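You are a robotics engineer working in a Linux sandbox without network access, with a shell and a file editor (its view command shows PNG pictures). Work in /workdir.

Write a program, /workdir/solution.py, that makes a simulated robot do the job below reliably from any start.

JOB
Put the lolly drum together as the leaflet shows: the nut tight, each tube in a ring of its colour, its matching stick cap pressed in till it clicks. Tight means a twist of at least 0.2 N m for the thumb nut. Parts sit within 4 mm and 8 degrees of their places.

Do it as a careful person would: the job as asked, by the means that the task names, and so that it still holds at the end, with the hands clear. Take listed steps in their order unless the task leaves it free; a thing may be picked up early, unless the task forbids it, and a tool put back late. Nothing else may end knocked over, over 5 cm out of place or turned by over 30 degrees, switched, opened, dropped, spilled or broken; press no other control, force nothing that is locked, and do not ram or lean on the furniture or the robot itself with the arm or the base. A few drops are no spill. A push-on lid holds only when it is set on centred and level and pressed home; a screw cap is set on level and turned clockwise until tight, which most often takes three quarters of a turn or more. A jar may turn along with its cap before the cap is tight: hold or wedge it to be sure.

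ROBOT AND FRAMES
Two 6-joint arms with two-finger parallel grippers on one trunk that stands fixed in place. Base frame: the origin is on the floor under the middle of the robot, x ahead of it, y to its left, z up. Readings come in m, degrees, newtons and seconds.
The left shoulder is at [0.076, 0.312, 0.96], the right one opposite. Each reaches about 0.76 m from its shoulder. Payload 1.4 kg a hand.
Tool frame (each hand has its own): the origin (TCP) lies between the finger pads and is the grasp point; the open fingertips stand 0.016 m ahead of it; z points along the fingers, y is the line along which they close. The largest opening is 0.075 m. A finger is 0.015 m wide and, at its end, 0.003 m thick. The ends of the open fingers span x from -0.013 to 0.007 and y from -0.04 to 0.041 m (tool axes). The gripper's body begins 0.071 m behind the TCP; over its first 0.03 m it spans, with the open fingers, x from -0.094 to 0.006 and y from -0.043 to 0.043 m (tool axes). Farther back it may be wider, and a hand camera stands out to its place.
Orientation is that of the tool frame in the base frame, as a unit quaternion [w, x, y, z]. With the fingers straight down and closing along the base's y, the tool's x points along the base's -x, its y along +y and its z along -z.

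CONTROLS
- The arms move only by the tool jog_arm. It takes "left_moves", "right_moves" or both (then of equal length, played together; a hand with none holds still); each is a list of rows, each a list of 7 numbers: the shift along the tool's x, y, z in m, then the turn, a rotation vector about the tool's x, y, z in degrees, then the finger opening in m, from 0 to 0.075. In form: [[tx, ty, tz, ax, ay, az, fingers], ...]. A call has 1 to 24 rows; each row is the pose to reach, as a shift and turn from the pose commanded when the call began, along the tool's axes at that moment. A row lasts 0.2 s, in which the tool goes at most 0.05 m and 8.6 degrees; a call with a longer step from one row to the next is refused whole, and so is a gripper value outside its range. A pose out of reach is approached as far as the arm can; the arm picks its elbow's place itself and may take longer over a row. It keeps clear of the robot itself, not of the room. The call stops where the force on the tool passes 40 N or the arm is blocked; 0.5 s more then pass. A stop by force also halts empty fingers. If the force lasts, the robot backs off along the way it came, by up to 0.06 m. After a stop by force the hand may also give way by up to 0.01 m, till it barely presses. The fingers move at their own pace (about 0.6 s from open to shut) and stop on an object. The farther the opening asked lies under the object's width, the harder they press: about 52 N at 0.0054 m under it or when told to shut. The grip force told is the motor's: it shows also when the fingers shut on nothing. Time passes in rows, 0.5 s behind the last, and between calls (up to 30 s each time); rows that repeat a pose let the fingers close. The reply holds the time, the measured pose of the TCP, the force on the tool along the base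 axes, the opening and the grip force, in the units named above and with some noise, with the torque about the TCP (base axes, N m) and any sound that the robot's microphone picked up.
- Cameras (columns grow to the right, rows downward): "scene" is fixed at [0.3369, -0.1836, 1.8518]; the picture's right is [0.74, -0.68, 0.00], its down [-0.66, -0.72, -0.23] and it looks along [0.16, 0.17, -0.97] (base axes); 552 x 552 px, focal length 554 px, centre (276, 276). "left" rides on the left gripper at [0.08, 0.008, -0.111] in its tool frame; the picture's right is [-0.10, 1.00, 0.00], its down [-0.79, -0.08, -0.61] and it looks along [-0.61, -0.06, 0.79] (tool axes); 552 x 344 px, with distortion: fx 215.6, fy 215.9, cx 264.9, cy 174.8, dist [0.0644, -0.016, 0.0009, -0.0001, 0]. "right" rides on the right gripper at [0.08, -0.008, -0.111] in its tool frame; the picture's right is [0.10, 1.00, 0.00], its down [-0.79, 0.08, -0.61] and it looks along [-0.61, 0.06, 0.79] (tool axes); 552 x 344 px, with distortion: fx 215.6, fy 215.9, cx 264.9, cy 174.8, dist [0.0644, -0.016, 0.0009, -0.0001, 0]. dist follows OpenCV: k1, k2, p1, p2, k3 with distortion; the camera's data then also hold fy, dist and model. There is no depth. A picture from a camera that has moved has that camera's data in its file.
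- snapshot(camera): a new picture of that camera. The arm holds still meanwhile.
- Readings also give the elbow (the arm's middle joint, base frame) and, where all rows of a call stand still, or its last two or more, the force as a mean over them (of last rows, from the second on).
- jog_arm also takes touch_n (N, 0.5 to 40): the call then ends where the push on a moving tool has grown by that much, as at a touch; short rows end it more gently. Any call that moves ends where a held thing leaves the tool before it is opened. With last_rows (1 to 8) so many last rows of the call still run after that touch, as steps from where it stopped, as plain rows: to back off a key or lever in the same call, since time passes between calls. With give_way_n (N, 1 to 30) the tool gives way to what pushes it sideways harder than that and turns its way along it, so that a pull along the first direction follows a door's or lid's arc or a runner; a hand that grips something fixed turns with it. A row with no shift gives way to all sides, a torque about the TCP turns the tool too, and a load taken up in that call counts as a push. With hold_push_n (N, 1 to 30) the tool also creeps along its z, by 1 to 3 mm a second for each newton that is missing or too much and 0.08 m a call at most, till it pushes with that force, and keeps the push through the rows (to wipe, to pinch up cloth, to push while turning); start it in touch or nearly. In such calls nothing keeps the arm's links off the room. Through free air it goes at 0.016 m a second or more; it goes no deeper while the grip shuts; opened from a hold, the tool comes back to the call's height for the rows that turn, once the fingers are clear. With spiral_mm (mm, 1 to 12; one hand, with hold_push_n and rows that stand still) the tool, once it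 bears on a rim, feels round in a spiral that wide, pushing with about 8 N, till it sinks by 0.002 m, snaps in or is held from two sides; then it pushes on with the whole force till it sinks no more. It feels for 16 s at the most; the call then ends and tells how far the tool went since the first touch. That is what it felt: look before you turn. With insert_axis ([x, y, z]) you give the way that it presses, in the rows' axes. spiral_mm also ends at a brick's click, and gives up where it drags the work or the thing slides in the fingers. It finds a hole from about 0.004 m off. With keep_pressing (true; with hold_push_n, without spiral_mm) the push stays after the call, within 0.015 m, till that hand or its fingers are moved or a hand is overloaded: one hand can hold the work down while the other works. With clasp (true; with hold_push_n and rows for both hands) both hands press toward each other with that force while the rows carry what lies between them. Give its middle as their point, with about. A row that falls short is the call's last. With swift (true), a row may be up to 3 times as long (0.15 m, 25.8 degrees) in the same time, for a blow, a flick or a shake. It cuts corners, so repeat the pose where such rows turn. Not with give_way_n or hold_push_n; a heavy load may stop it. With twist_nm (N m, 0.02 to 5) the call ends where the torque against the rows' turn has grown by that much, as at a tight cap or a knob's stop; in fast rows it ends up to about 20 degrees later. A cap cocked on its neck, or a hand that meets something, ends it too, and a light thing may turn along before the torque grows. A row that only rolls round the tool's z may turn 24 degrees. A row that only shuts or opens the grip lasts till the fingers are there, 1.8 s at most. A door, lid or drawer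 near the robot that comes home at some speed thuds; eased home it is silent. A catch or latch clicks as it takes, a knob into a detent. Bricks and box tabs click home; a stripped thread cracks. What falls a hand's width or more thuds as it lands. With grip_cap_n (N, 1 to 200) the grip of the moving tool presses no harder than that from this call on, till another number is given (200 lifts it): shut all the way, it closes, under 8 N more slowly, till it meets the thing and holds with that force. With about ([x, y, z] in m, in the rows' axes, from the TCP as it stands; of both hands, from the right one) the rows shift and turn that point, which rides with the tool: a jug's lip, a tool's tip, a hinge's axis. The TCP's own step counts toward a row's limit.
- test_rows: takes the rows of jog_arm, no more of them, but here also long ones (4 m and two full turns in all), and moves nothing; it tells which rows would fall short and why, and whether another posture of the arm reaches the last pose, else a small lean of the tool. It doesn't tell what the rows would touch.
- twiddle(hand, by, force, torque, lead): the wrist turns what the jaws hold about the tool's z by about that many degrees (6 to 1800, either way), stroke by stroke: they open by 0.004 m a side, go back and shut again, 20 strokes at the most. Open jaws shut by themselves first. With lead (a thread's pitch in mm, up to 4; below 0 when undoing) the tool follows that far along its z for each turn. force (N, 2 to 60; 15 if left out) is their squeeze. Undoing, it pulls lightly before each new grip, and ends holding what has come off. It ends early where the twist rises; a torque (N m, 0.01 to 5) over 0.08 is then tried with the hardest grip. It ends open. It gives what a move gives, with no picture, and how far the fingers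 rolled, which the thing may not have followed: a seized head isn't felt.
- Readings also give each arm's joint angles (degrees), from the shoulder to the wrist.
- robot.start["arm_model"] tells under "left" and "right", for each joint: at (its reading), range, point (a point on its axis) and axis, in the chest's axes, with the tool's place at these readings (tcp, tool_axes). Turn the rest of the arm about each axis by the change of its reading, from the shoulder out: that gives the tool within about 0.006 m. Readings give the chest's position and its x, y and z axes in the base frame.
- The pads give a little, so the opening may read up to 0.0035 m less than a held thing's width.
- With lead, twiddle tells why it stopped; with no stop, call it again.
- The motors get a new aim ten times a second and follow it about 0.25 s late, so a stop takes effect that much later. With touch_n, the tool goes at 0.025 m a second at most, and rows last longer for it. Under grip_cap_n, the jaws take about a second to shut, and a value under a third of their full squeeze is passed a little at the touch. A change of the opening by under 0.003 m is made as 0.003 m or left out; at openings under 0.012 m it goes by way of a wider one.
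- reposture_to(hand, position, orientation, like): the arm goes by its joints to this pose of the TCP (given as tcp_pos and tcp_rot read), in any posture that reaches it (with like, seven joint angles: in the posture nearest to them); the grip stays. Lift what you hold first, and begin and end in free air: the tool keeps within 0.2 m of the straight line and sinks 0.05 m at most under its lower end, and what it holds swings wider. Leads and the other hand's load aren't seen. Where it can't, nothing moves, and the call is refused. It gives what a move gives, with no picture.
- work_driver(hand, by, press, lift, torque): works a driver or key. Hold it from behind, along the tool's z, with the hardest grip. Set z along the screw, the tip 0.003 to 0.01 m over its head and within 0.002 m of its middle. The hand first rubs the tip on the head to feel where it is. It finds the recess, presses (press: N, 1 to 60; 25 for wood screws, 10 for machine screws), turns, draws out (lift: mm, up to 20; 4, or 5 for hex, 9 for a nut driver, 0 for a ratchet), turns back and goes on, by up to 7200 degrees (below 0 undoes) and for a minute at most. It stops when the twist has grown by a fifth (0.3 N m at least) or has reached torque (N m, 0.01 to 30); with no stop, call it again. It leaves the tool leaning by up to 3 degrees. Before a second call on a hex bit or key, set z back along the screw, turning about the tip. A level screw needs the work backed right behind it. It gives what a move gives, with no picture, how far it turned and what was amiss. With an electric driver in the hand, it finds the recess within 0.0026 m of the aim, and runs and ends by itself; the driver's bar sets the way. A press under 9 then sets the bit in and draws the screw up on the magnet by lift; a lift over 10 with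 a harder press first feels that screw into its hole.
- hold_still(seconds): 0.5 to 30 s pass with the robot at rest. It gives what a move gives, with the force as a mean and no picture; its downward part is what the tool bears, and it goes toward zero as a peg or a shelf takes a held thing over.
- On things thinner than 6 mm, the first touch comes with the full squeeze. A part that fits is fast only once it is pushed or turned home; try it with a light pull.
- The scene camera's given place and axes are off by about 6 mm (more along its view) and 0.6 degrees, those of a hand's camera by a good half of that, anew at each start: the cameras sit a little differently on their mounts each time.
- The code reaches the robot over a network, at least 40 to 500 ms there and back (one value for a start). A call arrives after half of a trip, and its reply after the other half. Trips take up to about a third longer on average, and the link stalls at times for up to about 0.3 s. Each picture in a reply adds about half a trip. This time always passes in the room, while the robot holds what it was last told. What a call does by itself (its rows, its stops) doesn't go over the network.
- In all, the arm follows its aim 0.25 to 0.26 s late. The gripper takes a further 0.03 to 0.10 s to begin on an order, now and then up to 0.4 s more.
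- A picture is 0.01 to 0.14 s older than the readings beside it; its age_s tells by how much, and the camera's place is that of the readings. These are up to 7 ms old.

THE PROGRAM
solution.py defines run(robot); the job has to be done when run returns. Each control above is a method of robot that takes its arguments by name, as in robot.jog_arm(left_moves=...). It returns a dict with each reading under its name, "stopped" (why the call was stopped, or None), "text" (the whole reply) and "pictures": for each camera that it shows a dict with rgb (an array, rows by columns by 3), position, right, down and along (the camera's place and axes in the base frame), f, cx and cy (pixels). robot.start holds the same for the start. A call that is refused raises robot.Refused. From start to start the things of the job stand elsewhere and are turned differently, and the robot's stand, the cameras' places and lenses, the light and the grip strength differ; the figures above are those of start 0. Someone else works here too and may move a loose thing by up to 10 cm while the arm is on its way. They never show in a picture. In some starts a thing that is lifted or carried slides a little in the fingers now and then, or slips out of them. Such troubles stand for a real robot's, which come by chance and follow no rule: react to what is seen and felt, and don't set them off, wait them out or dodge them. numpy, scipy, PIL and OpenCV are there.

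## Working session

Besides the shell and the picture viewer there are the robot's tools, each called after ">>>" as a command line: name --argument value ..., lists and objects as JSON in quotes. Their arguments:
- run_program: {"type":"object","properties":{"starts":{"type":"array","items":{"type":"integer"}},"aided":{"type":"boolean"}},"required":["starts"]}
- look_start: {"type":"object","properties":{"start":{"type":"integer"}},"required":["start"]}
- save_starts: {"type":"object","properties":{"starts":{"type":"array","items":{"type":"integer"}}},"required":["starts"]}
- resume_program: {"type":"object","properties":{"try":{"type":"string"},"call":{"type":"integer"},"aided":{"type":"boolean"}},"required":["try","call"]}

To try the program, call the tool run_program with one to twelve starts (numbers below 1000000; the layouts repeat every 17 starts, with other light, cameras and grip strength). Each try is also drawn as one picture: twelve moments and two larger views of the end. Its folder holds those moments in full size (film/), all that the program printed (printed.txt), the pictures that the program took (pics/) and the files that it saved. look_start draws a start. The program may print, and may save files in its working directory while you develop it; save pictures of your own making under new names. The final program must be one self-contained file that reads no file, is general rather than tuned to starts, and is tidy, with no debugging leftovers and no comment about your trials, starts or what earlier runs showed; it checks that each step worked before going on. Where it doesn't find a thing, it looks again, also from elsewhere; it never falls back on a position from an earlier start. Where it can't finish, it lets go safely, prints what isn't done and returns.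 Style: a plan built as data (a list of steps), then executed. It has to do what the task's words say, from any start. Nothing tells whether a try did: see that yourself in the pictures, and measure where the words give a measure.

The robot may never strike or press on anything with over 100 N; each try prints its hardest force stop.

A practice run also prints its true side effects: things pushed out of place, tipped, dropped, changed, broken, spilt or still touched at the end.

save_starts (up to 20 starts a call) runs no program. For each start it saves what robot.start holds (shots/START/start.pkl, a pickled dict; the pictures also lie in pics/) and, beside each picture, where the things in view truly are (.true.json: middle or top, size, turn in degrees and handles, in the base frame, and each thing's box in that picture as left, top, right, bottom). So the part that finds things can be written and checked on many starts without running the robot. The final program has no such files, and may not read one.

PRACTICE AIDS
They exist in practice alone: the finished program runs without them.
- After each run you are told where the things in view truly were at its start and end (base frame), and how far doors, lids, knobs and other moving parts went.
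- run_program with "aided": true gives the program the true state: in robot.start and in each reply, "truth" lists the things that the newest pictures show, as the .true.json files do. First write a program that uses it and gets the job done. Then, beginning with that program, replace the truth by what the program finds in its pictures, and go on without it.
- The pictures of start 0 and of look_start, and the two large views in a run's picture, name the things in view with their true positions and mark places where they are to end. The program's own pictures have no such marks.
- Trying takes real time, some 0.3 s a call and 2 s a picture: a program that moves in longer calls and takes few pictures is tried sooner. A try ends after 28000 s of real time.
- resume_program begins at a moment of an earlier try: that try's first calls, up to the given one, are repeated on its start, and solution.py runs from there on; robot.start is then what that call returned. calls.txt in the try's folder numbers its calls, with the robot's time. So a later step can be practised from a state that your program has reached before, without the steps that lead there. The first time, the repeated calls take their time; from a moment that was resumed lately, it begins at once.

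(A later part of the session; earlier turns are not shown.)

```bash
cd /workdir && cat dev/d_job.py
```

```text
# ---------------------------------------------------------------- the job

CLEAR = 0.96
HALF_TURN = np.arange(-180, 0, 3.0)
WIDE = dict(slide=60, reaches=(10, 8, 6, 4, 2.5, 2))
UPRIGHT = (0.3, 0.3, 0.01)
TUBE_SEAT = PLATE_TOP - COLLAR
MOUTH = TUBE_SEAT + TUBE_LENGTH
CAP_SEAT = MOUTH - 0.0515
STUD_TIP = (STUD_TOP - RIM) * UP
TIGHT = 0.42

# On its way down the plate meets the stud's tip, then the mouth of its own bore meets it, then the key.
# For each: the plate's height over its seat there, the height to aim for past it, and how well it has to be centred.
STAGES = ((0.0417, 0.031, 0.0015), (0.0257, 0.015, 0.0007), (0.012, -0.01, 0.004))

# Where a part is set down anew after it has caught, in units of the step.
DITHER = [np.zeros(3), np.zeros(3)] + [level(135 * k) * (1 + k // 4 * 0.6) for k in range(16)]

# The two kinds of part that stand in racks.
KINDS = {
    'tubes': dict(make=tube, slots=TUBE_SLOTS, sunk=0.034, length=TUBE_LENGTH, seat=TUBE_SEAT,
                  tips=(0.004, 0, COLLAR + 0.0025), width=0.032, opening=0.052,
                  mark=TUBE_MARK, mark_height=0.1, half=(0.0975, 0.065), block=0.0423, hole=0.0137),
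    'caps': dict(make=cap, slots=CAP_SLOTS, sunk=0.045, length=CAP_LENGTH, seat=CAP_SEAT,
                 tips=(0, 0, FLANGE + 0.003), width=0.011, opening=0.036,
                 mark=CAP_MARK, mark_height=0.067, half=(0.08, 0.052), block=0.056, hole=0.0036)}


class Job:
    """What is known of the things on the table, and the steps of the work."""

    def __init__(self, robot):
        self.robot = robot
        self.left, self.right = Arm(robot, 'left'), Arm(robot, 'right')
        self.things = {}
        self.stock = {}
        self.filled = {'tubes': [], 'caps': []}
        self.taken = None
        self.clicked = 0
        self.done = set()
        self.aside = 0.0

    # What stands where.

    def rack(self, name, but=None):
        """The parts that stand in a rack and its empty holes, as one body."""
        kind, rack, pieces = KINDS[name], self.things[name], []
        for k, slot in enumerate(kind['slots']):
            if k not in self.stock[name]:
                pieces.append((*slot[:2], kind['hole'], kind['block'] - SKIN, kind['block'], 'bore'))
            elif k != but:
                pieces += kind['make'](self.stock[name][k], slot, kind['sunk'])
        return Body(pieces, rack.p, rack.R)

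    def seated(self, name, ring):
        """A tube or cap as it sits in its ring."""
        (spot, colour), kind = RINGS[ring], KINDS[name]
        return Body(kind['make'](colour, sunk=COLLAR - SKIN), self.things['plate'].at(spot + kind['seat'] * UP))

    def assembly(self, but=None):
        """The plate with all that is mounted on it, as one body."""
        pieces = PLATE + [(0, 0, 0.015, HUB_TOP, HUB_TOP + NUT_HEIGHT + 0.005, 'blind')] * ('nut' in self.done)
        for name, kind in KINDS.items():
            for ring in self.filled[name]:
                if (name, ring) != but:
                    pieces = pieces + kind['make'](RINGS[ring][1], RINGS[ring][0] + kind['seat'] * UP, COLLAR - SKIN)
        return Body(pieces, self.things['plate'].p, self.things['plate'].R)

    def posts(self):
        """Upright cylinders (x, y, radius, top) round the things on the table."""
        drum = self.things['plate' if 'plate' in self.done else 'drum'].p
        found = [(*drum[:2], DRUM_RADIUS, TABLE + RIM + PLATE_TOP), (*drum[:2], 0.019, TABLE + 0.137)]
        for name, kind in KINDS.items():
            for k, slot in enumerate(kind['slots']):
                spot = self.things[name].at(slot)
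                found.append((*spot[:2], 0.04, TABLE + kind['block']))
                if k in self.stock[name]:
                    found.append((*spot[:2], 0.017, TABLE + slot[2] + kind['length']))
            for ring in self.filled[name]:
                spot = self.things['plate'].at(RINGS[ring][0])
                found.append((*spot[:2], 0.017, TABLE + RIM + kind['seat'] + kind['length']))
        return np.array(found)

    def choose(self, arm, spot, opening, tilts, also=lambda heading, tilt: True, lean=np.eye(3)):
        """The heading and tilt with which a hand best works at a spot: steep, roomy and within reach."""
        ahead, posts, options = bearing(spot - arm.base), self.posts(), []
        posts = posts[np.hypot(*(posts[:, :2] - spot[:2]).T) > 0.01]
        for tilt in tilts:
            for turn in np.arange(-90, 91, 7.5):
                R = lean @ attitude(ahead + turn, tilt)
                if arm.reaches(spot, R, stretch=0.5):
                    strained = not (arm.reaches(spot + 0.04 * UP, R) and also(ahead + turn, tilt))
                    lack = max(0.015 - clearance(spot, R, opening, posts), 0.0)
                    options.append((tilt + 0.1 * abs(turn - self.aside) + 1500 * lack + 60 * strained, ahead + turn, tilt))
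        if not options:
            raise Trouble(f'the {arm.side} arm cannot reach')
        note('choose', arm.side, mm(spot), np.round(min(options)), 'ahead', round(ahead))  #DEV
        return min(options)[1:]

    # Looking.

    def other(self, arm):
        return self.left if arm is self.right else self.right

    @staticmethod
    def park(arm):
        """Take a hand out of the way; one that holds a part stays over the table."""
        spot = np.array([0.24, 0.52 * arm.sign, 0.99] if arm.load is None else [0.45, 0.44 * arm.sign, 0.99])
        if flat(arm.p - spot) > 0.03:
            arm.travel(spot, attitude(30 * arm.sign, 0 if arm.load is None else arm.slant()), 0.99)

    def outlooks(self):
        """Pictures of the whole table: from the scene camera, then from the free hands."""
        self.park(self.left)
        self.park(self.right)
        for _ in range(2):
            if NOSCENE: continue  #DEV
            yield View(self.robot.snapshot(camera='scene')['pictures']['scene'])
        for arm in (self.left, self.right):
            if arm.load is None:
                arm.grip = WIDEST
                arm.travel(np.array([0.4, 0.14 * arm.sign, 1.03]), attitude(0, 8), 1.03)
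                view = arm.view()
                self.park(arm)
                yield view

    def survey(self):
        """Find all things on the table, looking again and from elsewhere for those that do not show."""
        outlooks, views, taken = self.outlooks(), [], []

        def pictures():
            yield from views
            for view in outlooks:
                views.append(view)
                yield view

        def find(name, pieces, pattern, height, least, radius, yaws=(0.0,), zone=WHOLE_TABLE, plausible=lambda view, body: True):
            for view in pictures():
                p, yaw, score = search(view, pattern, height, [(spot, r + radius) for spot, r in taken], yaws, zone)
                note('survey', name, mm(p), round(yaw), round(score, 2))  #DEV
                if score > least and plausible(view, Body(pieces, p, rot_z(yaw))):
                    taken.append((p, radius))
                    self.things[name] = Body(pieces, p, rot_z(yaw))
                    return view
            raise Trouble(f'the {name} cannot be found')

        if 'plate' in self.done:
            find('plate', PLATE, marks(RINGS, RING_MARK), RIM + PLATE_TOP, 0.25, 0.09, self.things['plate'].yaw + 90 + HALF_TURN)
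            self.things['plate'].p += RIM * UP
        else:
            find('drum', DRUM, DRUM_MARKS, RIM, 0.6, 0.09)
            if self.left.load is None:
                find('plate', PLATE, marks(RINGS, RING_MARK), PLATE_TOP, 0.4, 0.09, HALF_TURN)
        for name, kind in KINDS.items():
            slots, mark, height = kind['slots'], kind['mark'], kind['mark_height']

            def colours(view, rack):
                return [colour_at(view, rack.at((*slot[:2], height)), mark[0][0]) for slot in slots]

            if name not in self.stock:
                view = find(name, [], marks([(slot, 'painted') for slot in slots], mark), height, 0.2, 0.055, HALF_TURN,
                            plausible=lambda view, rack: sorted(colours(view, rack)) == sorted(2 * COLOURS))
                self.stock[name] = dict(enumerate(colours(view, self.things[name])))
            elif len(self.stock[name]) > (0 if abs(self.aside) > 30 else 2):
                # One or two parts are easily mistaken from afar, and do not show how their rack is turned.
                rack, spots = self.things[name], [(slots[k], colour) for k, colour in self.stock[name].items()]
                with suppress(Trouble):
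                    find(name, [], marks(spots, mark), height, 0.2, 0.055, rack.yaw + np.arange(-45, 46, 3.0) * (len(spots) > 2),
                         rack.p[:2, None] + (-0.13, 0.13))
        if 'nut' not in self.done and self.left.load is None:
            find('nut', NUT, NUT_MARKS, NUT_HEIGHT, 0.6, 0.012)

    def watch(self, arm, spot):
        """Set a free hand's camera where it sees a spot from its own side of the table."""
        heading = bearing(spot - arm.base) - arm.sign * (30 + self.aside / 2)
        poses = [(np.array([*(spot - back * level(heading))[:2], TABLE + 0.225]), attitude(heading, tilt))
                 for tilt in (35, 27, 19) for back in (0.15, 0.18, 0.21)]
        p, R = next((pose for pose in poses if arm.reaches(*pose)), poses[0])
        arm.grip = WIDEST
        if flat(arm.p - p) > 0.03:
            arm.travel(p, R, CLEAR)
        return arm.view()

    def plate_in(self, view, slide, others=()):
        """The plate on the drum, as a picture shows it."""
        guesses = [self.assembly().turned(rot_z(turn)) for turn in (0, -16, 16, -32, -48, -64)]
        plate = locate(view, guesses, others, 0.55, slide=slide, reaches=(8, 6, 4, 2.5, 2))
        return Body(PLATE, plate.p, plate.R)

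    def sight_plate(self, arm, slide=20):
        """Find the plate on the drum; gives the picture."""
        view = arm.view()
        self.things['plate'] = self.plate_in(view, slide, [] if arm.load is None else [arm.placed(arm.load)])
        arm.level_by(view, self.things['plate'])
        return view

    def sight_rack(self, arm, view, name, least=0.45):
        """Find a rack; a few caps alone do not show how theirs is turned."""
        if name == 'tubes' or len(self.stock[name]) > 3:
            rack = locate(view, [self.rack(name).turned(rot_z(turn)) for turn in (0, -10, 10)], least=least, **WIDE)
            arm.level_by(view, rack)
        else:
            rack = locate(view, [self.rack(name)], least=least, turn=(0.3, 0.3, 2), **WIDE)
        self.things[name] = rack
        return rack

    def overlook(self, arm, ring):
        """Bring a free hand over a ring and find the plate; gives the picture."""
        self.park(self.other(arm))
        spot = self.things['plate'].at(RINGS[ring][0] + 0.095 * UP)
        heading, tilt = self.choose(arm, spot, WIDEST, range(20, 56, 4))
        arm.travel(spot - 0.01 * level(heading), attitude(heading, tilt), CLEAR)
        return self.sight_plate(arm, 60)

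    def sight_seated(self, view, name, ring, least=0.4):
        """Find a tube or cap in its ring."""
        return locate(view, [self.seated(name, ring)], [self.assembly((name, ring))], least, 8, shift=(0.001, 0.002, 0.005), turn=UPRIGHT)

    def sight_both(self, arm, slide=12):
        """Find the plate and the held part in one picture; gives the picture and the part."""
        view = self.sight_plate(arm, slide)
        held = arm.placed(arm.load)
        options = dict(slide=10, shift=(0.0004, 0.002, 0.006), turn=(1.5, 1.5, 0.01), pivot=(arm.p - held.p) @ held.R[:, 2])
        try:
            found = locate(view, [held], [self.assembly()], 0.35, **options)
        except Trouble:
            if held.pieces is not NUT:
                raise
            # Gripped at a slant, the nut hides between the fingers; it is then taken to sit as it was gripped.
            return view, held
        note('in hand', mm(arm.local(found.p) - arm.load.p), round(found.tilt, 1))  #DEV
        return view, found

    def sight_from_side(self, arm, held):
        """Have the other hand see how a part lies that has slid: its lean toward its own hand's camera hardly shows there."""
        mine, view = self.things['plate'], self.watch(self.other(arm), held.p)
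        theirs = self.plate_in(view, 60, [held])
        view.p, view.R = mine.at((view.p - theirs.p) @ theirs.R), mine.R @ theirs.R.T @ view.R
        pivot = (arm.p - held.p) @ held.R[:, 2]
        found = [fit(view, held.turned(rot(np.radians(turn) * arm.R[:, 1]), pivot), [self.assembly()], slide=16,
                     shift=(0.001, 0.008, 0.005), turn=(8, 0.5, 0.01), pivot=pivot) for turn in (0, -8, 8, -16, 16)]
        best = max(found, key=lambda body: body.support)
        note('from side', mm(best.p - held.p), round(best.tilt, 1), round(best.support, 2), self.robot.near(best))  #DEV
        self.park(self.other(arm))
        return best if best.support > 0.4 else held

    # Handling.

    @staticmethod
    def grasp(arm, body, grip, R, width, others=(), **options):
        """From just above a thing, come down on it by sight and shut the fingers with the TCP at grip."""
        arm.move(body.at(0.022 * UP) + grip, R, pace=0.02)
        view = arm.view()
        body = locate(view, [body], others, 0.45, slide=12, **options)
        if 'turn' not in options:
            arm.level_by(view, body)
        arm.reach(body.p + grip, R, pace=0.008, across=0.0015, height=0.0015)
        arm.fingers(0.0)
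        note('shut', mm(arm.p - body.p - grip), arm.opening, arm.force)  #DEV
        if abs(arm.opening - width) > 0.004:
            raise Trouble('the fingers did not close on the part')
        arm.hold(body.moved(-arm.R[:, 1] * arm.local(body.p + grip)[1]))
        arm.source = arm.p.copy(), arm.R

    @staticmethod
    def lift(arm, height):
        if not arm.move(arm.p + height * UP, pace=0.012):
            raise Trouble('the part does not come up')

    @staticmethod
    def let_go(arm, opening, rise=0.05):
        arm.load = None
        arm.carry(0.0)
        arm.relax()
        arm.fingers(opening)
        arm.move(arm.p + rise * UP, pace=0.02)

    def hover(self, arm, held, spot, lead, across, via=()):
        """Take the held part upright to where its axis, at the height of lead, will sink onto a spot of the plate."""
        point, goal = arm.local(held.at(lead * UP)), self.things['plate'].at(spot)
        R = between(held.R[:, 2], UP) @ arm.R
        arm.reach(goal - 0.005 * arm.sinking(point), R, point, [(goal + rise * UP - R @ point, R) for rise in via],
                  0.02 if via else 0.01, across=across, height=0.002)

    def approach(self, arm, spot, opening, height):
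        """Bring the foot of the held part by sight to just over a spot of the plate; the hand is to end at a height over the plate."""
        self.park(self.other(arm))
        R = attitude(*self.choose(arm, self.things['plate'].at((*spot[:2], height)), opening, [arm.slant()]))
        arm.travel(self.things['plate'].at(spot + 0.04 * UP) + 0.035 * R[:, 0] * (1, 1, 0) - R @ arm.load.p, R, CLEAR)
< truncated lines 291-465 >
        self.nut_gap(20)

    def sweep(self, spot):
        """The tilt and the headings, clockwise, of a long stroke round a spot."""
        arm, options = self.left, []
        ahead = bearing(spot - arm.base)
        for tilt in range(8, 50, 2):
            ends = []
            for way in (1, -1):
                turn = 0
                while turn < 80 and all(arm.reaches(spot + rise * UP, attitude(ahead + way * (turn + 5), tilt)) for rise in (0, 0.015)):
                    turn += 5
                ends.append(ahead + way * turn)
            options.append((ends[0] - ends[1] - 1.5 * tilt, tilt, *ends))
        note('sweep', np.round(max(options)))  #DEV
        _, tilt, first, last = max(options)
        if first - last < 50:
            raise Trouble('the nut is too far off to be turned')
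        return tilt, first, last

    def nut_gap(self, slide):
        """How far the nut stands above the hub."""
        view = self.sight_plate(self.left, slide)
        hub = self.things['plate'].at(HUB_TOP * UP)
        nut = locate(view, [Body(NUT, hub + 0.003 * UP)], least=0.3, shift=(0.0005, 0.0005, 0.004), turn=UPRIGHT)
        note('nut gap', mm(nut.p - hub), round(self.things['plate'].yaw, 1), self.robot.true('nut'), self.robot.true('lolly drum'))  #DEV
        return nut.p[2] - hub[2]

    def tighten_nut(self):
        """Turn the nut stroke by stroke till it sits on the hub and resists the wrist."""
        arm = self.left
        tilt, first, last = self.sweep(self.things['plate'].at((HUB_TOP + 0.022) * UP))
        arm.grip = 0.05
        arm.travel(self.things['plate'].at((HUB_TOP + 0.055) * UP), attitude(first, tilt), CLEAR if self.aside else 0.9)
        gap, headings = self.nut_gap(60), np.linspace(first, last, 11)
        knurl = attitude(0, tilt).T @ np.array([0.003, 0, -0.008])
        for stroke in range(40):
            spot = self.things['plate'].at((HUB_TOP + max(gap, 0.0) + tip_depth(tilt) - 0.004) * UP)
            poses = [(spot - attitude(h, tilt) @ knurl, attitude(h, tilt)) for h in headings]
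            arm.reach(spot, poses[0][1], knurl, pace=0.015, across=0.002, height=0.0015)
            arm.fingers(0.0)
            if abs(arm.opening - 0.029) > 0.004:
                raise Trouble('the fingers did not close on the nut')
            o = arm.opening  #DEV
            span = 10 if gap > 0.001 else 2
            for k in range(1, 11, span):
                arm.move(*poses[k + span - 1], via=poses[k:k + span - 1], pace=0.04, free=False)
                note('stroke', stroke, o, mm(arm.at(knurl) - spot), np.degrees(rotvec(arm.R @ poses[k + span - 1][1].T)), arm.force, arm.torque * 100)  #DEV
                twist = arm.torque[2]
                if twist > TIGHT or arm.opening < 0.02:
                    break
            arm.relax()
            arm.fingers(0.05)
            back = [pose for pose, h in zip(poses, headings) if wrap(h - bearing(-arm.R[:, 0])) > 5][::-1] or poses[:1]
            arm.move(*back[-1], via=back[:-1], pace=0.04)
            gap = self.nut_gap(15)
            if twist > TIGHT and gap < 0.002:
                break
        else:
            raise Trouble('the nut does not get tight')
        arm.move(arm.p + 0.04 * UP)

    # Tubes and caps.

    @staticmethod
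    def grip_on(name, heading, tilt):
        """Where the TCP lies from the foot of a tube or cap that it holds."""
        return rot_z(heading) @ KINDS[name]['tips'] - attitude(heading, tilt) @ TIP

    def fetch(self, arm, name, ring):
        """Take a part of the ring's colour from its rack, held so that it can go to its seat."""
        kind, rack, colour = KINDS[name], self.rack(name), RINGS[ring][1]
        slot = min((k for k, paint in self.stock[name].items() if paint == colour), key=lambda k: flat(rack.at(kind['slots'][k]) - arm.base))
        top, goal = (p + self.grip_on(name, 0, 30)[2] * UP for p in (rack.at(kind['slots'][slot]), self.seated(name, ring).p))
        ahead = bearing(top - arm.base)
        _, tilt = self.choose(arm, goal, kind['opening'], range(14, 56, 2), also=lambda h, t: (
            arm.reaches(goal + 0.085 * UP, attitude(h, t)) and arm.reaches(top + 0.07 * UP, attitude(ahead, t))))
        heading, _ = self.choose(arm, top, kind['opening'], [tilt])
        R, arm.grip = attitude(heading, tilt), kind['opening']
        self.park(self.other(arm))
        arm.travel(top + 0.06 * UP - 0.01 * level(heading), R, CLEAR)
        rack = self.sight_rack(arm, arm.view(), name)
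        part = Body(kind['make'](colour, sunk=kind['sunk']), rack.at(kind['slots'][slot]))
        self.grasp(arm, part, self.grip_on(name, heading, tilt), R, kind['width'], [self.rack(name, slot)],
                   shift=(0.001, 0.004, 0.003), turn=UPRIGHT)
        arm.load.pieces, self.taken = kind['make'](colour), (name, slot, ring)
        del self.stock[name][slot]
        self.lift(arm, kind['sunk'] + 0.015)
        trick(self, arm, name)  #DEV

    def bring(self, arm, name, height):
        """Carry a part to a height over the farthest ring that lacks one; gives the ring."""
        kind = KINDS[name]
        if arm.load is None:
            rings = [k for k in range(6) if k not in self.filled[name]]
            self.fetch(arm, name, max(rings, key=lambda k: flat(self.seated(name, k).p - arm.base)))
        ring = self.taken[2]
        self.approach(arm, RINGS[ring][0] + height * UP, kind['opening'], kind['seat'] + self.grip_on(name, 0, 30)[2])
        return ring

    def check_seat(self, view, name, ring):
        off = self.sight_seated(view, name, ring).p - self.seated(name, ring).p
        note(name[:-1] + ' sits', mm(off), self.robot.near(self.seated(name, ring)))  #DEV
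        if np.linalg.norm(off) > 0.0035:
            raise Trouble('the part does not sit in its place')

    def set_tube(self, count):
        arm = self.right
        if len(self.filled['tubes']) < count:
            ring = self.bring(arm, 'tubes', PLATE_TOP)
            foot = arm.local(self.insert(arm, RINGS[ring][0] + PLATE_TOP * UP, 0.012, 0.0025)[1].p)
            seat = self.seated('tubes', ring).p
            arm.move(seat + 0.001 * UP - arm.R @ foot, pace=0.015, free=False)
            note('down', mm(arm.at(foot) - seat), arm.force)  #DEV
            self.filled['tubes'].append(ring)
            self.let_go(arm, KINDS['tubes']['opening'])
            view = self.sight_plate(arm)
        else:
            view = self.overlook(arm, self.filled['tubes'][-1])
        self.check_seat(view, 'tubes', self.filled['tubes'][-1])

    def regrip_cap(self, ring):
        """Take hold of a cap that stands loose in its tube, and raise its plug out of the mouth."""
        arm, kind = self.left, KINDS['caps']
        arm.grip = kind['opening']
        part = self.sight_seated(self.overlook(arm, ring), 'caps', ring)
        heading, tilt = self.choose(arm, part.p + self.grip_on('caps', 0, 30)[2] * UP, kind['opening'], range(14, 56, 2))
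        self.grasp(arm, part, self.grip_on('caps', heading, tilt), attitude(heading, tilt), kind['width'],
                   [self.assembly(('caps', ring))], shift=(0.001, 0.004, 0.003), turn=UPRIGHT)
        arm.load.pieces = kind['make'](RINGS[ring][1])
        self.filled['caps'].remove(ring)
        self.lift(arm, 0.012)

    def set_cap(self, count):
        """Feed a cap's stick and plug into its tube, and press it till it clicks."""
        arm = self.left
        if self.clicked == count:
            return self.check_seat(self.overlook(arm, self.filled['caps'][-1]), 'caps', self.filled['caps'][-1])
        arm.heard = ''
        if len(self.filled['caps']) < count:
            ring = self.bring(arm, 'caps', MOUTH)
            view, held = self.insert(arm, RINGS[ring][0] + MOUTH * UP, 0.008, 0.003)
        else:
            ring = self.filled['caps'][-1]
            self.regrip_cap(ring)
            view, held = self.sight_both(arm)
        mouth = fit(view, self.seated('tubes', ring), [held, self.assembly(('tubes', ring))], shift=(0.001, 0.001, 0.0003), turn=UPRIGHT)
        mouth = mouth.at(TUBE_LENGTH * UP) - self.things['plate'].p
        mouth = np.array([*(mouth @ self.things['plate'].R)[:2], MOUTH])
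        note('mouth', mm(mouth - RINGS[ring][0]))  #DEV
        self.hover(arm, held, mouth, PLUG, 0.001)
        plug = arm.local(self.line_up(arm, mouth, PLUG, 0.0012)[1].at(PLUG * UP))
        arm.lower(arm.at(plug)[2] - self.things['plate'].at(mouth)[2] + 0.006, plug)
        self.filled['caps'].append(ring)
        arm.load = None
        for force in range(10, 35, 4):
            arm.bear(-force * UP, point=TIP)
            note('pressed', force, 0, mm(arm.at(TIP) - self.seated('caps', ring).at(FLANGE * UP)), arm.force)  #DEV
            if 'snap' in arm.heard:
                self.clicked = count
                break
        self.let_go(arm, KINDS['caps']['opening'], 0.04)
        if self.clicked < count:
            raise Trouble('the cap has not clicked')
        self.check_seat(self.sight_plate(arm), 'caps', ring)

    # Mishaps.

    def free_hands(self):
        """Open the hands that are shut without carrying anything."""
        reply = self.robot.hold_still(seconds=0.5)
        for arm in (self.left, self.right):
            arm.read(reply)
            if arm.load is not None and arm.opening < 0.005 or arm.load is None and arm.grip < 0.02:
                self.let_go(arm, min(arm.opening + 0.02, WIDEST), 0.04)

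    def sight_fallen(self, arm, name, slot, colour):
        """Look for a part that has fallen back into its hole, or leans in the mouth of it; None if it is not there."""
        kind = KINDS[name]
        over, arm.grip = self.things[name].at(kind['slots'][slot] + 0.16 * UP), kind['opening']
        self.park(self.other(arm))
        arm.travel(over, attitude(*self.choose(arm, over, kind['opening'], range(8, 56, 4))), CLEAR)
        view = arm.view()
        rack = self.sight_rack(arm, view, name, 0.35)
        home = Body(kind['make'](colour, sunk=kind['sunk']), rack.at(kind['slots'][slot]))
        caught = Body(kind['make'](colour, sunk=0.014), home.at((kind['sunk'] - 0.009) * UP))
        guesses = [home] + [caught.turned(rot(np.radians(lean) * level(way))) for lean in (14, 27) for way in range(0, 360, 30)]
        found = [fit(view, guess, [rack], reaches=WIDE['reaches'], shift=(0.002, 0.002, 0.003), turn=(8, 8, 0.01)) for guess in guesses]
        part = max(found, key=lambda body: body.support * body.seen)
        note('fallen', mm(part.at(kind['length'] / 2 * UP)), round(part.tilt), round(part.support, 2), part.seen, sorted((round(b.support * b.seen), round(b.tilt)) for b in found)[-6:])  #DEV
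        return part if part.support > 0.5 else None

    def stand_up(self, arm, name, part):
        """Take a leaning part by its head, right it and let it down into its hole."""
        kind = KINDS[name]
        lean, head = between(UP, part.R[:, 2]), self.grip_on(name, 0, 30)[2] * UP
        heading, tilt = self.choose(arm, part.at(head), kind['opening'], range(10, 60, 4),
                                    lambda h, t: arm.reaches(part.p + head, attitude(h, t)), lean)
        R, grip = attitude(heading, tilt), self.grip_on(name, heading, tilt)
        arm.travel(part.p + lean @ (grip + 0.05 * UP), lean @ R, CLEAR)
        self.grasp(arm, part, lean @ grip, lean @ R, kind['width'], [self.rack(name)], shift=(0.004, 0.004, 0.003), turn=(3, 3, 0.01))
        foot, arm.load = arm.at(arm.load.p), None
        arm.move(foot + grip - 0.012 * UP, R, via=[(foot + grip, R)], pace=0.008, free=False)
        note('righted', arm.force, mm(arm.p - foot - grip))  #DEV
        self.let_go(arm, kind['opening'])

    def recover(self):
        """Look over the table anew and find out what has become of a part that slipped."""
        self.free_hands()
        self.survey()
        if 'pulled' in self.done:
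            self.pull_drum(0.04)
        if self.taken is None:
            return
        name, slot, ring = self.taken
        arm, colour = self.right if name == 'tubes' else self.left, RINGS[ring][1]
        if arm.load is None and ring not in self.filled[name]:
            self.stock[name].pop(slot, None)
            part = self.sight_fallen(arm, name, slot, colour)
            if part is None:
                self.sight_seated(self.overlook(arm, ring), name, ring, 0.6)
                self.filled[name].append(ring)
            else:
                if part.tilt > 8:
                    self.stand_up(arm, name, part)
                self.stock[name][slot] = colour

    def finish(self):
        """Put back what is still held, and take the hands clear."""
        with suppress(Trouble, self.robot.Refused):
            self.free_hands()
        for arm in (self.left, self.right):
            with suppress(Trouble, self.robot.Refused):
                if arm.load is not None:
                    p, R = arm.source
                    arm.travel(p + 0.06 * UP, R, CLEAR)
                    arm.settle(p + 0.06 * UP)
                    arm.move(p, R, pace=0.008, free=False)
                    self.let_go(arm, min(arm.opening + 0.02, WIDEST))
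            with suppress(Trouble, self.robot.Refused):
                self.park(arm)


# ---------------------------------------------------------------- the plan

PLAN = [('find the things on the table', Job.survey),
        ('put the plate on the post', Job.fit_plate),
        ('pick up the nut', Job.take_nut),
        ('draw the drum within reach of both hands', Job.pull_drum),
        ('set the nut on the stud', Job.start_nut),
        ('tighten the nut', Job.tighten_nut),
        *[(f'put tube {count} in a ring of its colour', Job.set_tube, count) for count in range(1, 7)],
        *[(f'press stick cap {count} into a tube of its colour', Job.set_cap, count) for count in range(1, 7)]]

# A step is tried once for each of these angles (degrees), by which the hands come from another side.
ATTEMPTS = (0.0, 20.0, -20.0, 35.0, -35.0)


def run(robot):
    robot = Spy(robot)  #DEV
    job = Job(robot)
    job, first = dev_start(job)  #DEV
    for number, (title, step, *details) in enumerate(PLAN):
        if number < first: continue  #DEV
        for job.aside in ATTEMPTS:
            note('=====', number, step.__name__, job.aside)  #DEV
            try:
                if job.aside:
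                    job.recover()
                step(job, *details)
                break
            except (Trouble, robot.Refused, ValueError) as trouble:
                note('TROUBLE', trouble, '@', _where()); robot.snapshot(camera='scene')  #DEV
                print(f'Trying to {title}: {trouble}.')
        else:
            job.finish()
            print('Not done: ' + '; '.join(title for title, *_ in PLAN[number:]) + '.')
            return
        save_state(job, str(number))  #DEV
    job.finish()
    print('The lolly drum is put together.')
```

```bash
cd /workdir && sed -n 286,470p dev/d_job.py
```

```text
    def approach(self, arm, spot, opening, height):
        """Bring the foot of the held part by sight to just over a spot of the plate; the hand is to end at a height over the plate."""
        self.park(self.other(arm))
        R = attitude(*self.choose(arm, self.things['plate'].at((*spot[:2], height)), opening, [arm.slant()]))
        arm.travel(self.things['plate'].at(spot + 0.04 * UP) + 0.035 * R[:, 0] * (1, 1, 0) - R @ arm.load.p, R, CLEAR)
        held = self.sight_both(arm, 60)[1]
        if held.pieces is not NUT and (self.aside or np.linalg.norm(arm.local(held.p) - arm.load.p) > 0.005):
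            held = self.sight_from_side(arm, held)
            arm.hold(held)
        self.hover(arm, held, spot, 0.0, 0.002, [0.035])

    def line_up(self, arm, spot, lead, leeway):
        """Look and correct till the held part hovers true; gives the picture and the part as last seen."""
        for nudges in range(5):
            view, held = self.sight_both(arm)
            point = arm.local(held.at(lead * UP))
            off = arm.at(point) - self.things['plate'].at(spot)
            note('off', mm(off), mm(off + off[2] * arm.sinking(point))[:2], self.robot.near(held))  #DEV
            if np.linalg.norm(arm.local(held.p) - arm.load.p) > 0.008:
                raise Trouble('the part has slid in the fingers')
            if nudges == 4 or flat(off + off[2] * arm.sinking(point)) < leeway and 0.001 < off[2] < 0.012:
                return view, held
            self.hover(arm, held, spot, lead, 0.7 * leeway)

    def insert(self, arm, spot, depth, leeway):
        """Lower the held part till its foot is by depth past a spot of the plate; gives the picture and the part as last seen."""
        for shift in DITHER[:8]:
            _, held = self.line_up(arm, spot + (0.0004 + leeway) * shift, 0.0, leeway)
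            arm.lower(held.p[2] - self.things['plate'].at(spot)[2] + depth + 0.004, arm.local(held.p))
            view, held = self.sight_both(arm)
            off, ray = held.p - self.things['plate'].at(spot), held.p - view.p
            note('landed', mm(off), self.robot.near(held))  #DEV
            if off[2] < -depth / 2 and flat(off) < 0.003 + 2 * leeway:
                return view, held
            # The part rests on a rim, so its height is known, and with that its distance from the camera.
            arm.load = arm.load.moved(np.clip(-off[2] / ray[2] * ray * (1, 1, 0), -0.001, 0.001) @ arm.R)
            arm.move(arm.p + (0.005 - off[2]) * UP, pace=0.005, free=False)
        raise Trouble('the part does not go in')

    # The plate.

    def watch_drum(self):
        """Find the drum and its yaw with the right camera, which then stays beside it."""
        view = self.watch(self.right, self.things['drum'].p)
        drum = locate(view, [self.things['drum']], least=0.35, turn=(5, 5, 0.01), **WIDE)
        drum = fit(view, drum, turn=(5, 5, 0.01))
        self.right.level_by(view, drum)
        drum.R = rot_z(label_yaw(view, drum))
        self.things['drum'] = drum
        return drum

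    def take_plate(self):
        arm, plate, drum = self.left, self.things['plate'], self.watch_drum()
        grip, turn = (HUB_TOP - 0.004) * UP, wrap(drum.yaw - plate.yaw, 180)
        heading, tilt = self.choose(arm, plate.p + grip, 0.06, range(24, 56, 2),
                                    also=lambda h, t: arm.reaches(drum.p + grip + (STUD_TOP + 0.02) * UP, attitude(h + turn, t)))
        R, arm.grip = attitude(heading, tilt), WIDEST
        arm.travel(plate.p + grip + 0.065 * UP - 0.02 * level(heading), R, CLEAR)
        view = arm.view()
        plate = locate(view, [plate.turned(rot_z(turn)) for turn in (0, -12, 12)], least=0.6, **WIDE)
        arm.level_by(view, plate)
        arm.grip = 0.06
        self.grasp(arm, plate, grip, R, 0.038)
        arm.carry(3.0)
        self.lift(arm, 0.03)

    def fit_plate(self):
        """Lower the plate over the stud and onto the key, led by the other hand's camera."""
        arm = self.left
        if 'plate' in self.done:
            return
        if arm.load is None:
            self.take_plate()
        drum, held = self.watch_drum(), arm.load
        R = rot_z(wrap(drum.yaw - arm.placed(held).yaw, 180)) @ between(arm.placed(held).R[:, 2], UP) @ arm.R
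        arm.travel(drum.at((0, 0, STUD_TOP + 0.025)) - R @ held.p, R, TABLE + STUD_TOP + 0.055)
        seen, slide, catches, nudges = arm.placed(held), 40, 0, 0
        for _ in range(40):
            view = self.right.view()
            seen = locate(view, [seen.turned(rot_z(turn)) for turn in (0, -10, 10, -20, 20)], least=0.5, slide=slide, reaches=(8, 6, 4, 2.5, 2))
            off = seen.p - drum.at((0, 0, RIM))
            if off[2] < 0.004 and flat(off) < 0.005:
                note('plate off', mm(off), 'seated')  #DEV
                break
            if off[2] > 0.04:
                locate(view, [drum], [seen], 0.3, shift=(0.001, 0.001, 0.001), turn=UPRIGHT)
            meets, below, leeway = next((stage for stage in STAGES if off[2] > stage[0] - 0.0035), STAGES[-1])
            keyed, sinking = below < 0, arm.sinking(held.p)
            miss = off - (0 if keyed else 0.001) * DITHER[catches] - meets * UP
            twist = rot_z(seen.yaw + wrap(drum.yaw - seen.yaw, 180) + 3 * keyed * DITHER[catches][0]) @ seen.R.T
            note('plate off', mm(off), mm(miss + miss[2] * sinking)[:2], np.degrees(rotvec(twist)), catches)  #DEV
            before, slide = arm.placed(held), 12
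            aligned = flat(miss + miss[2] * sinking) < leeway and np.linalg.norm(rotvec(twist)) < np.radians(2.5)
            if nudges < 3 and not (aligned and 0.0015 < miss[2] < 0.009):
                arm.reach(before.p - miss - 0.004 * sinking, twist @ arm.R, held.p, pace=0.01,
                          across=0.7 * leeway, height=0.002, tries=2 if keyed else 6)
                nudges += 1
            else:
                passed = off[2] - arm.lower(off[2] - below + 0.002, held.p) < meets - 0.0035 and not keyed
                catches, nudges = 0 if passed else min(catches + 1, len(DITHER) - 1), 0
            after = arm.placed(held)
            seen = Body(PLATE, seen.p + after.p - before.p, after.R @ before.R.T @ seen.R)
        else:
            raise Trouble('the plate does not go down over the post')
        self.things['plate'] = Body(PLATE, arm.placed(held).p, rot_z(seen.yaw))
        self.let_go(arm, 0.06)
        off = locate(self.right.view(), [seen], slide=6).p - drum.at((0, 0, RIM))
        note('plate sits', mm(off))  #DEV
        if np.linalg.norm(off) > 0.005:
            raise Trouble('the plate has not stayed on the drum')
        self.done.add('plate')
        self.park(self.right)

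    # The nut.

    def berth(self):
        """Where the drum is best worked on: near both arms, and reached without touching a rack."""
        start = self.things['plate'].p
        ends = np.array([(x, y, start[2]) for x in np.arange(0.47, 0.6, 0.005) for y in np.arange(-0.06, 0.16, 0.005)])
        paths = start + np.linspace(0.3, 1, 9)[:, None, None] * (ends - start)
        cost = np.max([np.hypot(*(ends - arm.base)[:, :2].T) for arm in (self.left, self.right)], 0)
        for name, kind in KINDS.items():
            outside = np.maximum(np.abs((paths - self.things[name].p) @ self.things[name].R)[..., :2] - kind['half'], 0)
            cost += 6 * np.maximum(DRUM_RADIUS + 0.02 - np.linalg.norm(outside, axis=2).min(0), 0)
        return ends[cost.argmin()]

    def take_nut(self):
        arm, nut = self.left, self.things['nut']
        if arm.load is not None or 'nut' in self.done:
            return
        stud = self.berth() + STUD_TIP + 0.02 * level(0)
        heading, tilt = self.choose(arm, nut.p + 0.018 * UP, 0.05, range(10, 56, 2),
                                    also=lambda h, t: arm.reaches(stud + 0.05 * UP, attitude(bearing(stud - arm.base), t)))
        R, grip, arm.grip = attitude(heading, tilt), (tip_depth(tilt) + 0.004) * UP - 0.003 * level(heading), 0.05
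        arm.travel(nut.p + grip + 0.065 * UP - 0.02 * level(heading), R, CLEAR)
        nut = locate(arm.view(), [nut], least=0.45, turn=UPRIGHT, **WIDE)
        self.grasp(arm, nut, grip, R, 0.029, turn=UPRIGHT)
        self.lift(arm, 0.02)

    def pull_drum(self, slack=0.02):
        """Drag the drum by the hub to its berth, with a free hand."""
        arm, plate = self.right if self.right.load is None else self.left, self.things['plate']
        self.take_nut()
        self.done.add('pulled')
        if flat(self.berth() - plate.p) < slack:
            return
        self.park(self.other(arm))
        heading, tilt = self.choose(arm, plate.at(0.03 * UP), 0.06, range(16, 56, 2))
        R, arm.grip = attitude(heading, tilt), 0.06
        arm.travel(plate.at(0.09 * UP) - 0.02 * level(heading), R, CLEAR)
        self.sight_plate(arm, 60)
        plate = self.things['plate']
        shift = self.berth() - plate.p
        arm.reach(plate.at((PLATE_TOP + tip_depth(tilt) + 0.006) * UP), R, via=[(plate.at(0.07 * UP), R)], pace=0.01, across=0.002)
        arm.fingers(0.0)
        note('hub', arm.opening)  #DEV
        if abs(arm.opening - 0.038) > 0.004:
            raise Trouble('the fingers did not close on the hub')
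        start, goal = arm.p.copy(), arm.p + shift * (1 + 0.01 / flat(shift))
        for force in (10.0, 13.0, 16.0, 20.0):
            way = (goal - arm.p) * (1, 1, 0)
            if way @ shift < 0.012 * flat(shift):
                break
            arm.move(goal, R, pace=0.012, free=False, pull=force * way / flat(way))
            note('pulled', mm(arm.p - goal), arm.force, np.degrees(rotvec(arm.R @ R.T)))  #DEV
        self.things['plate'] = plate.moved((arm.p - start) * (1, 1, 0))
        self.let_go(arm, 0.06, 0.06)
        self.sight_plate(arm, 40)
        if flat(self.things['plate'].p - plate.p - shift) > 0.04:
            raise Trouble('the drum did not come along')

    def start_nut(self):
        arm = self.left
        if 'nut' in self.done:
            return
        self.take_nut()
        self.approach(arm, STUD_TIP, 0.05, STUD_TIP[2] + 0.02)
        self.insert(arm, STUD_TIP, 0.007, 0.0007)
        self.done.add('nut')
        self.let_go(arm, 0.05, 0.02)
        self.nut_gap(20)

    def sweep(self, spot):
        """The tilt and the headings, clockwise, of a long stroke round a spot."""
        arm, options = self.left, []
```

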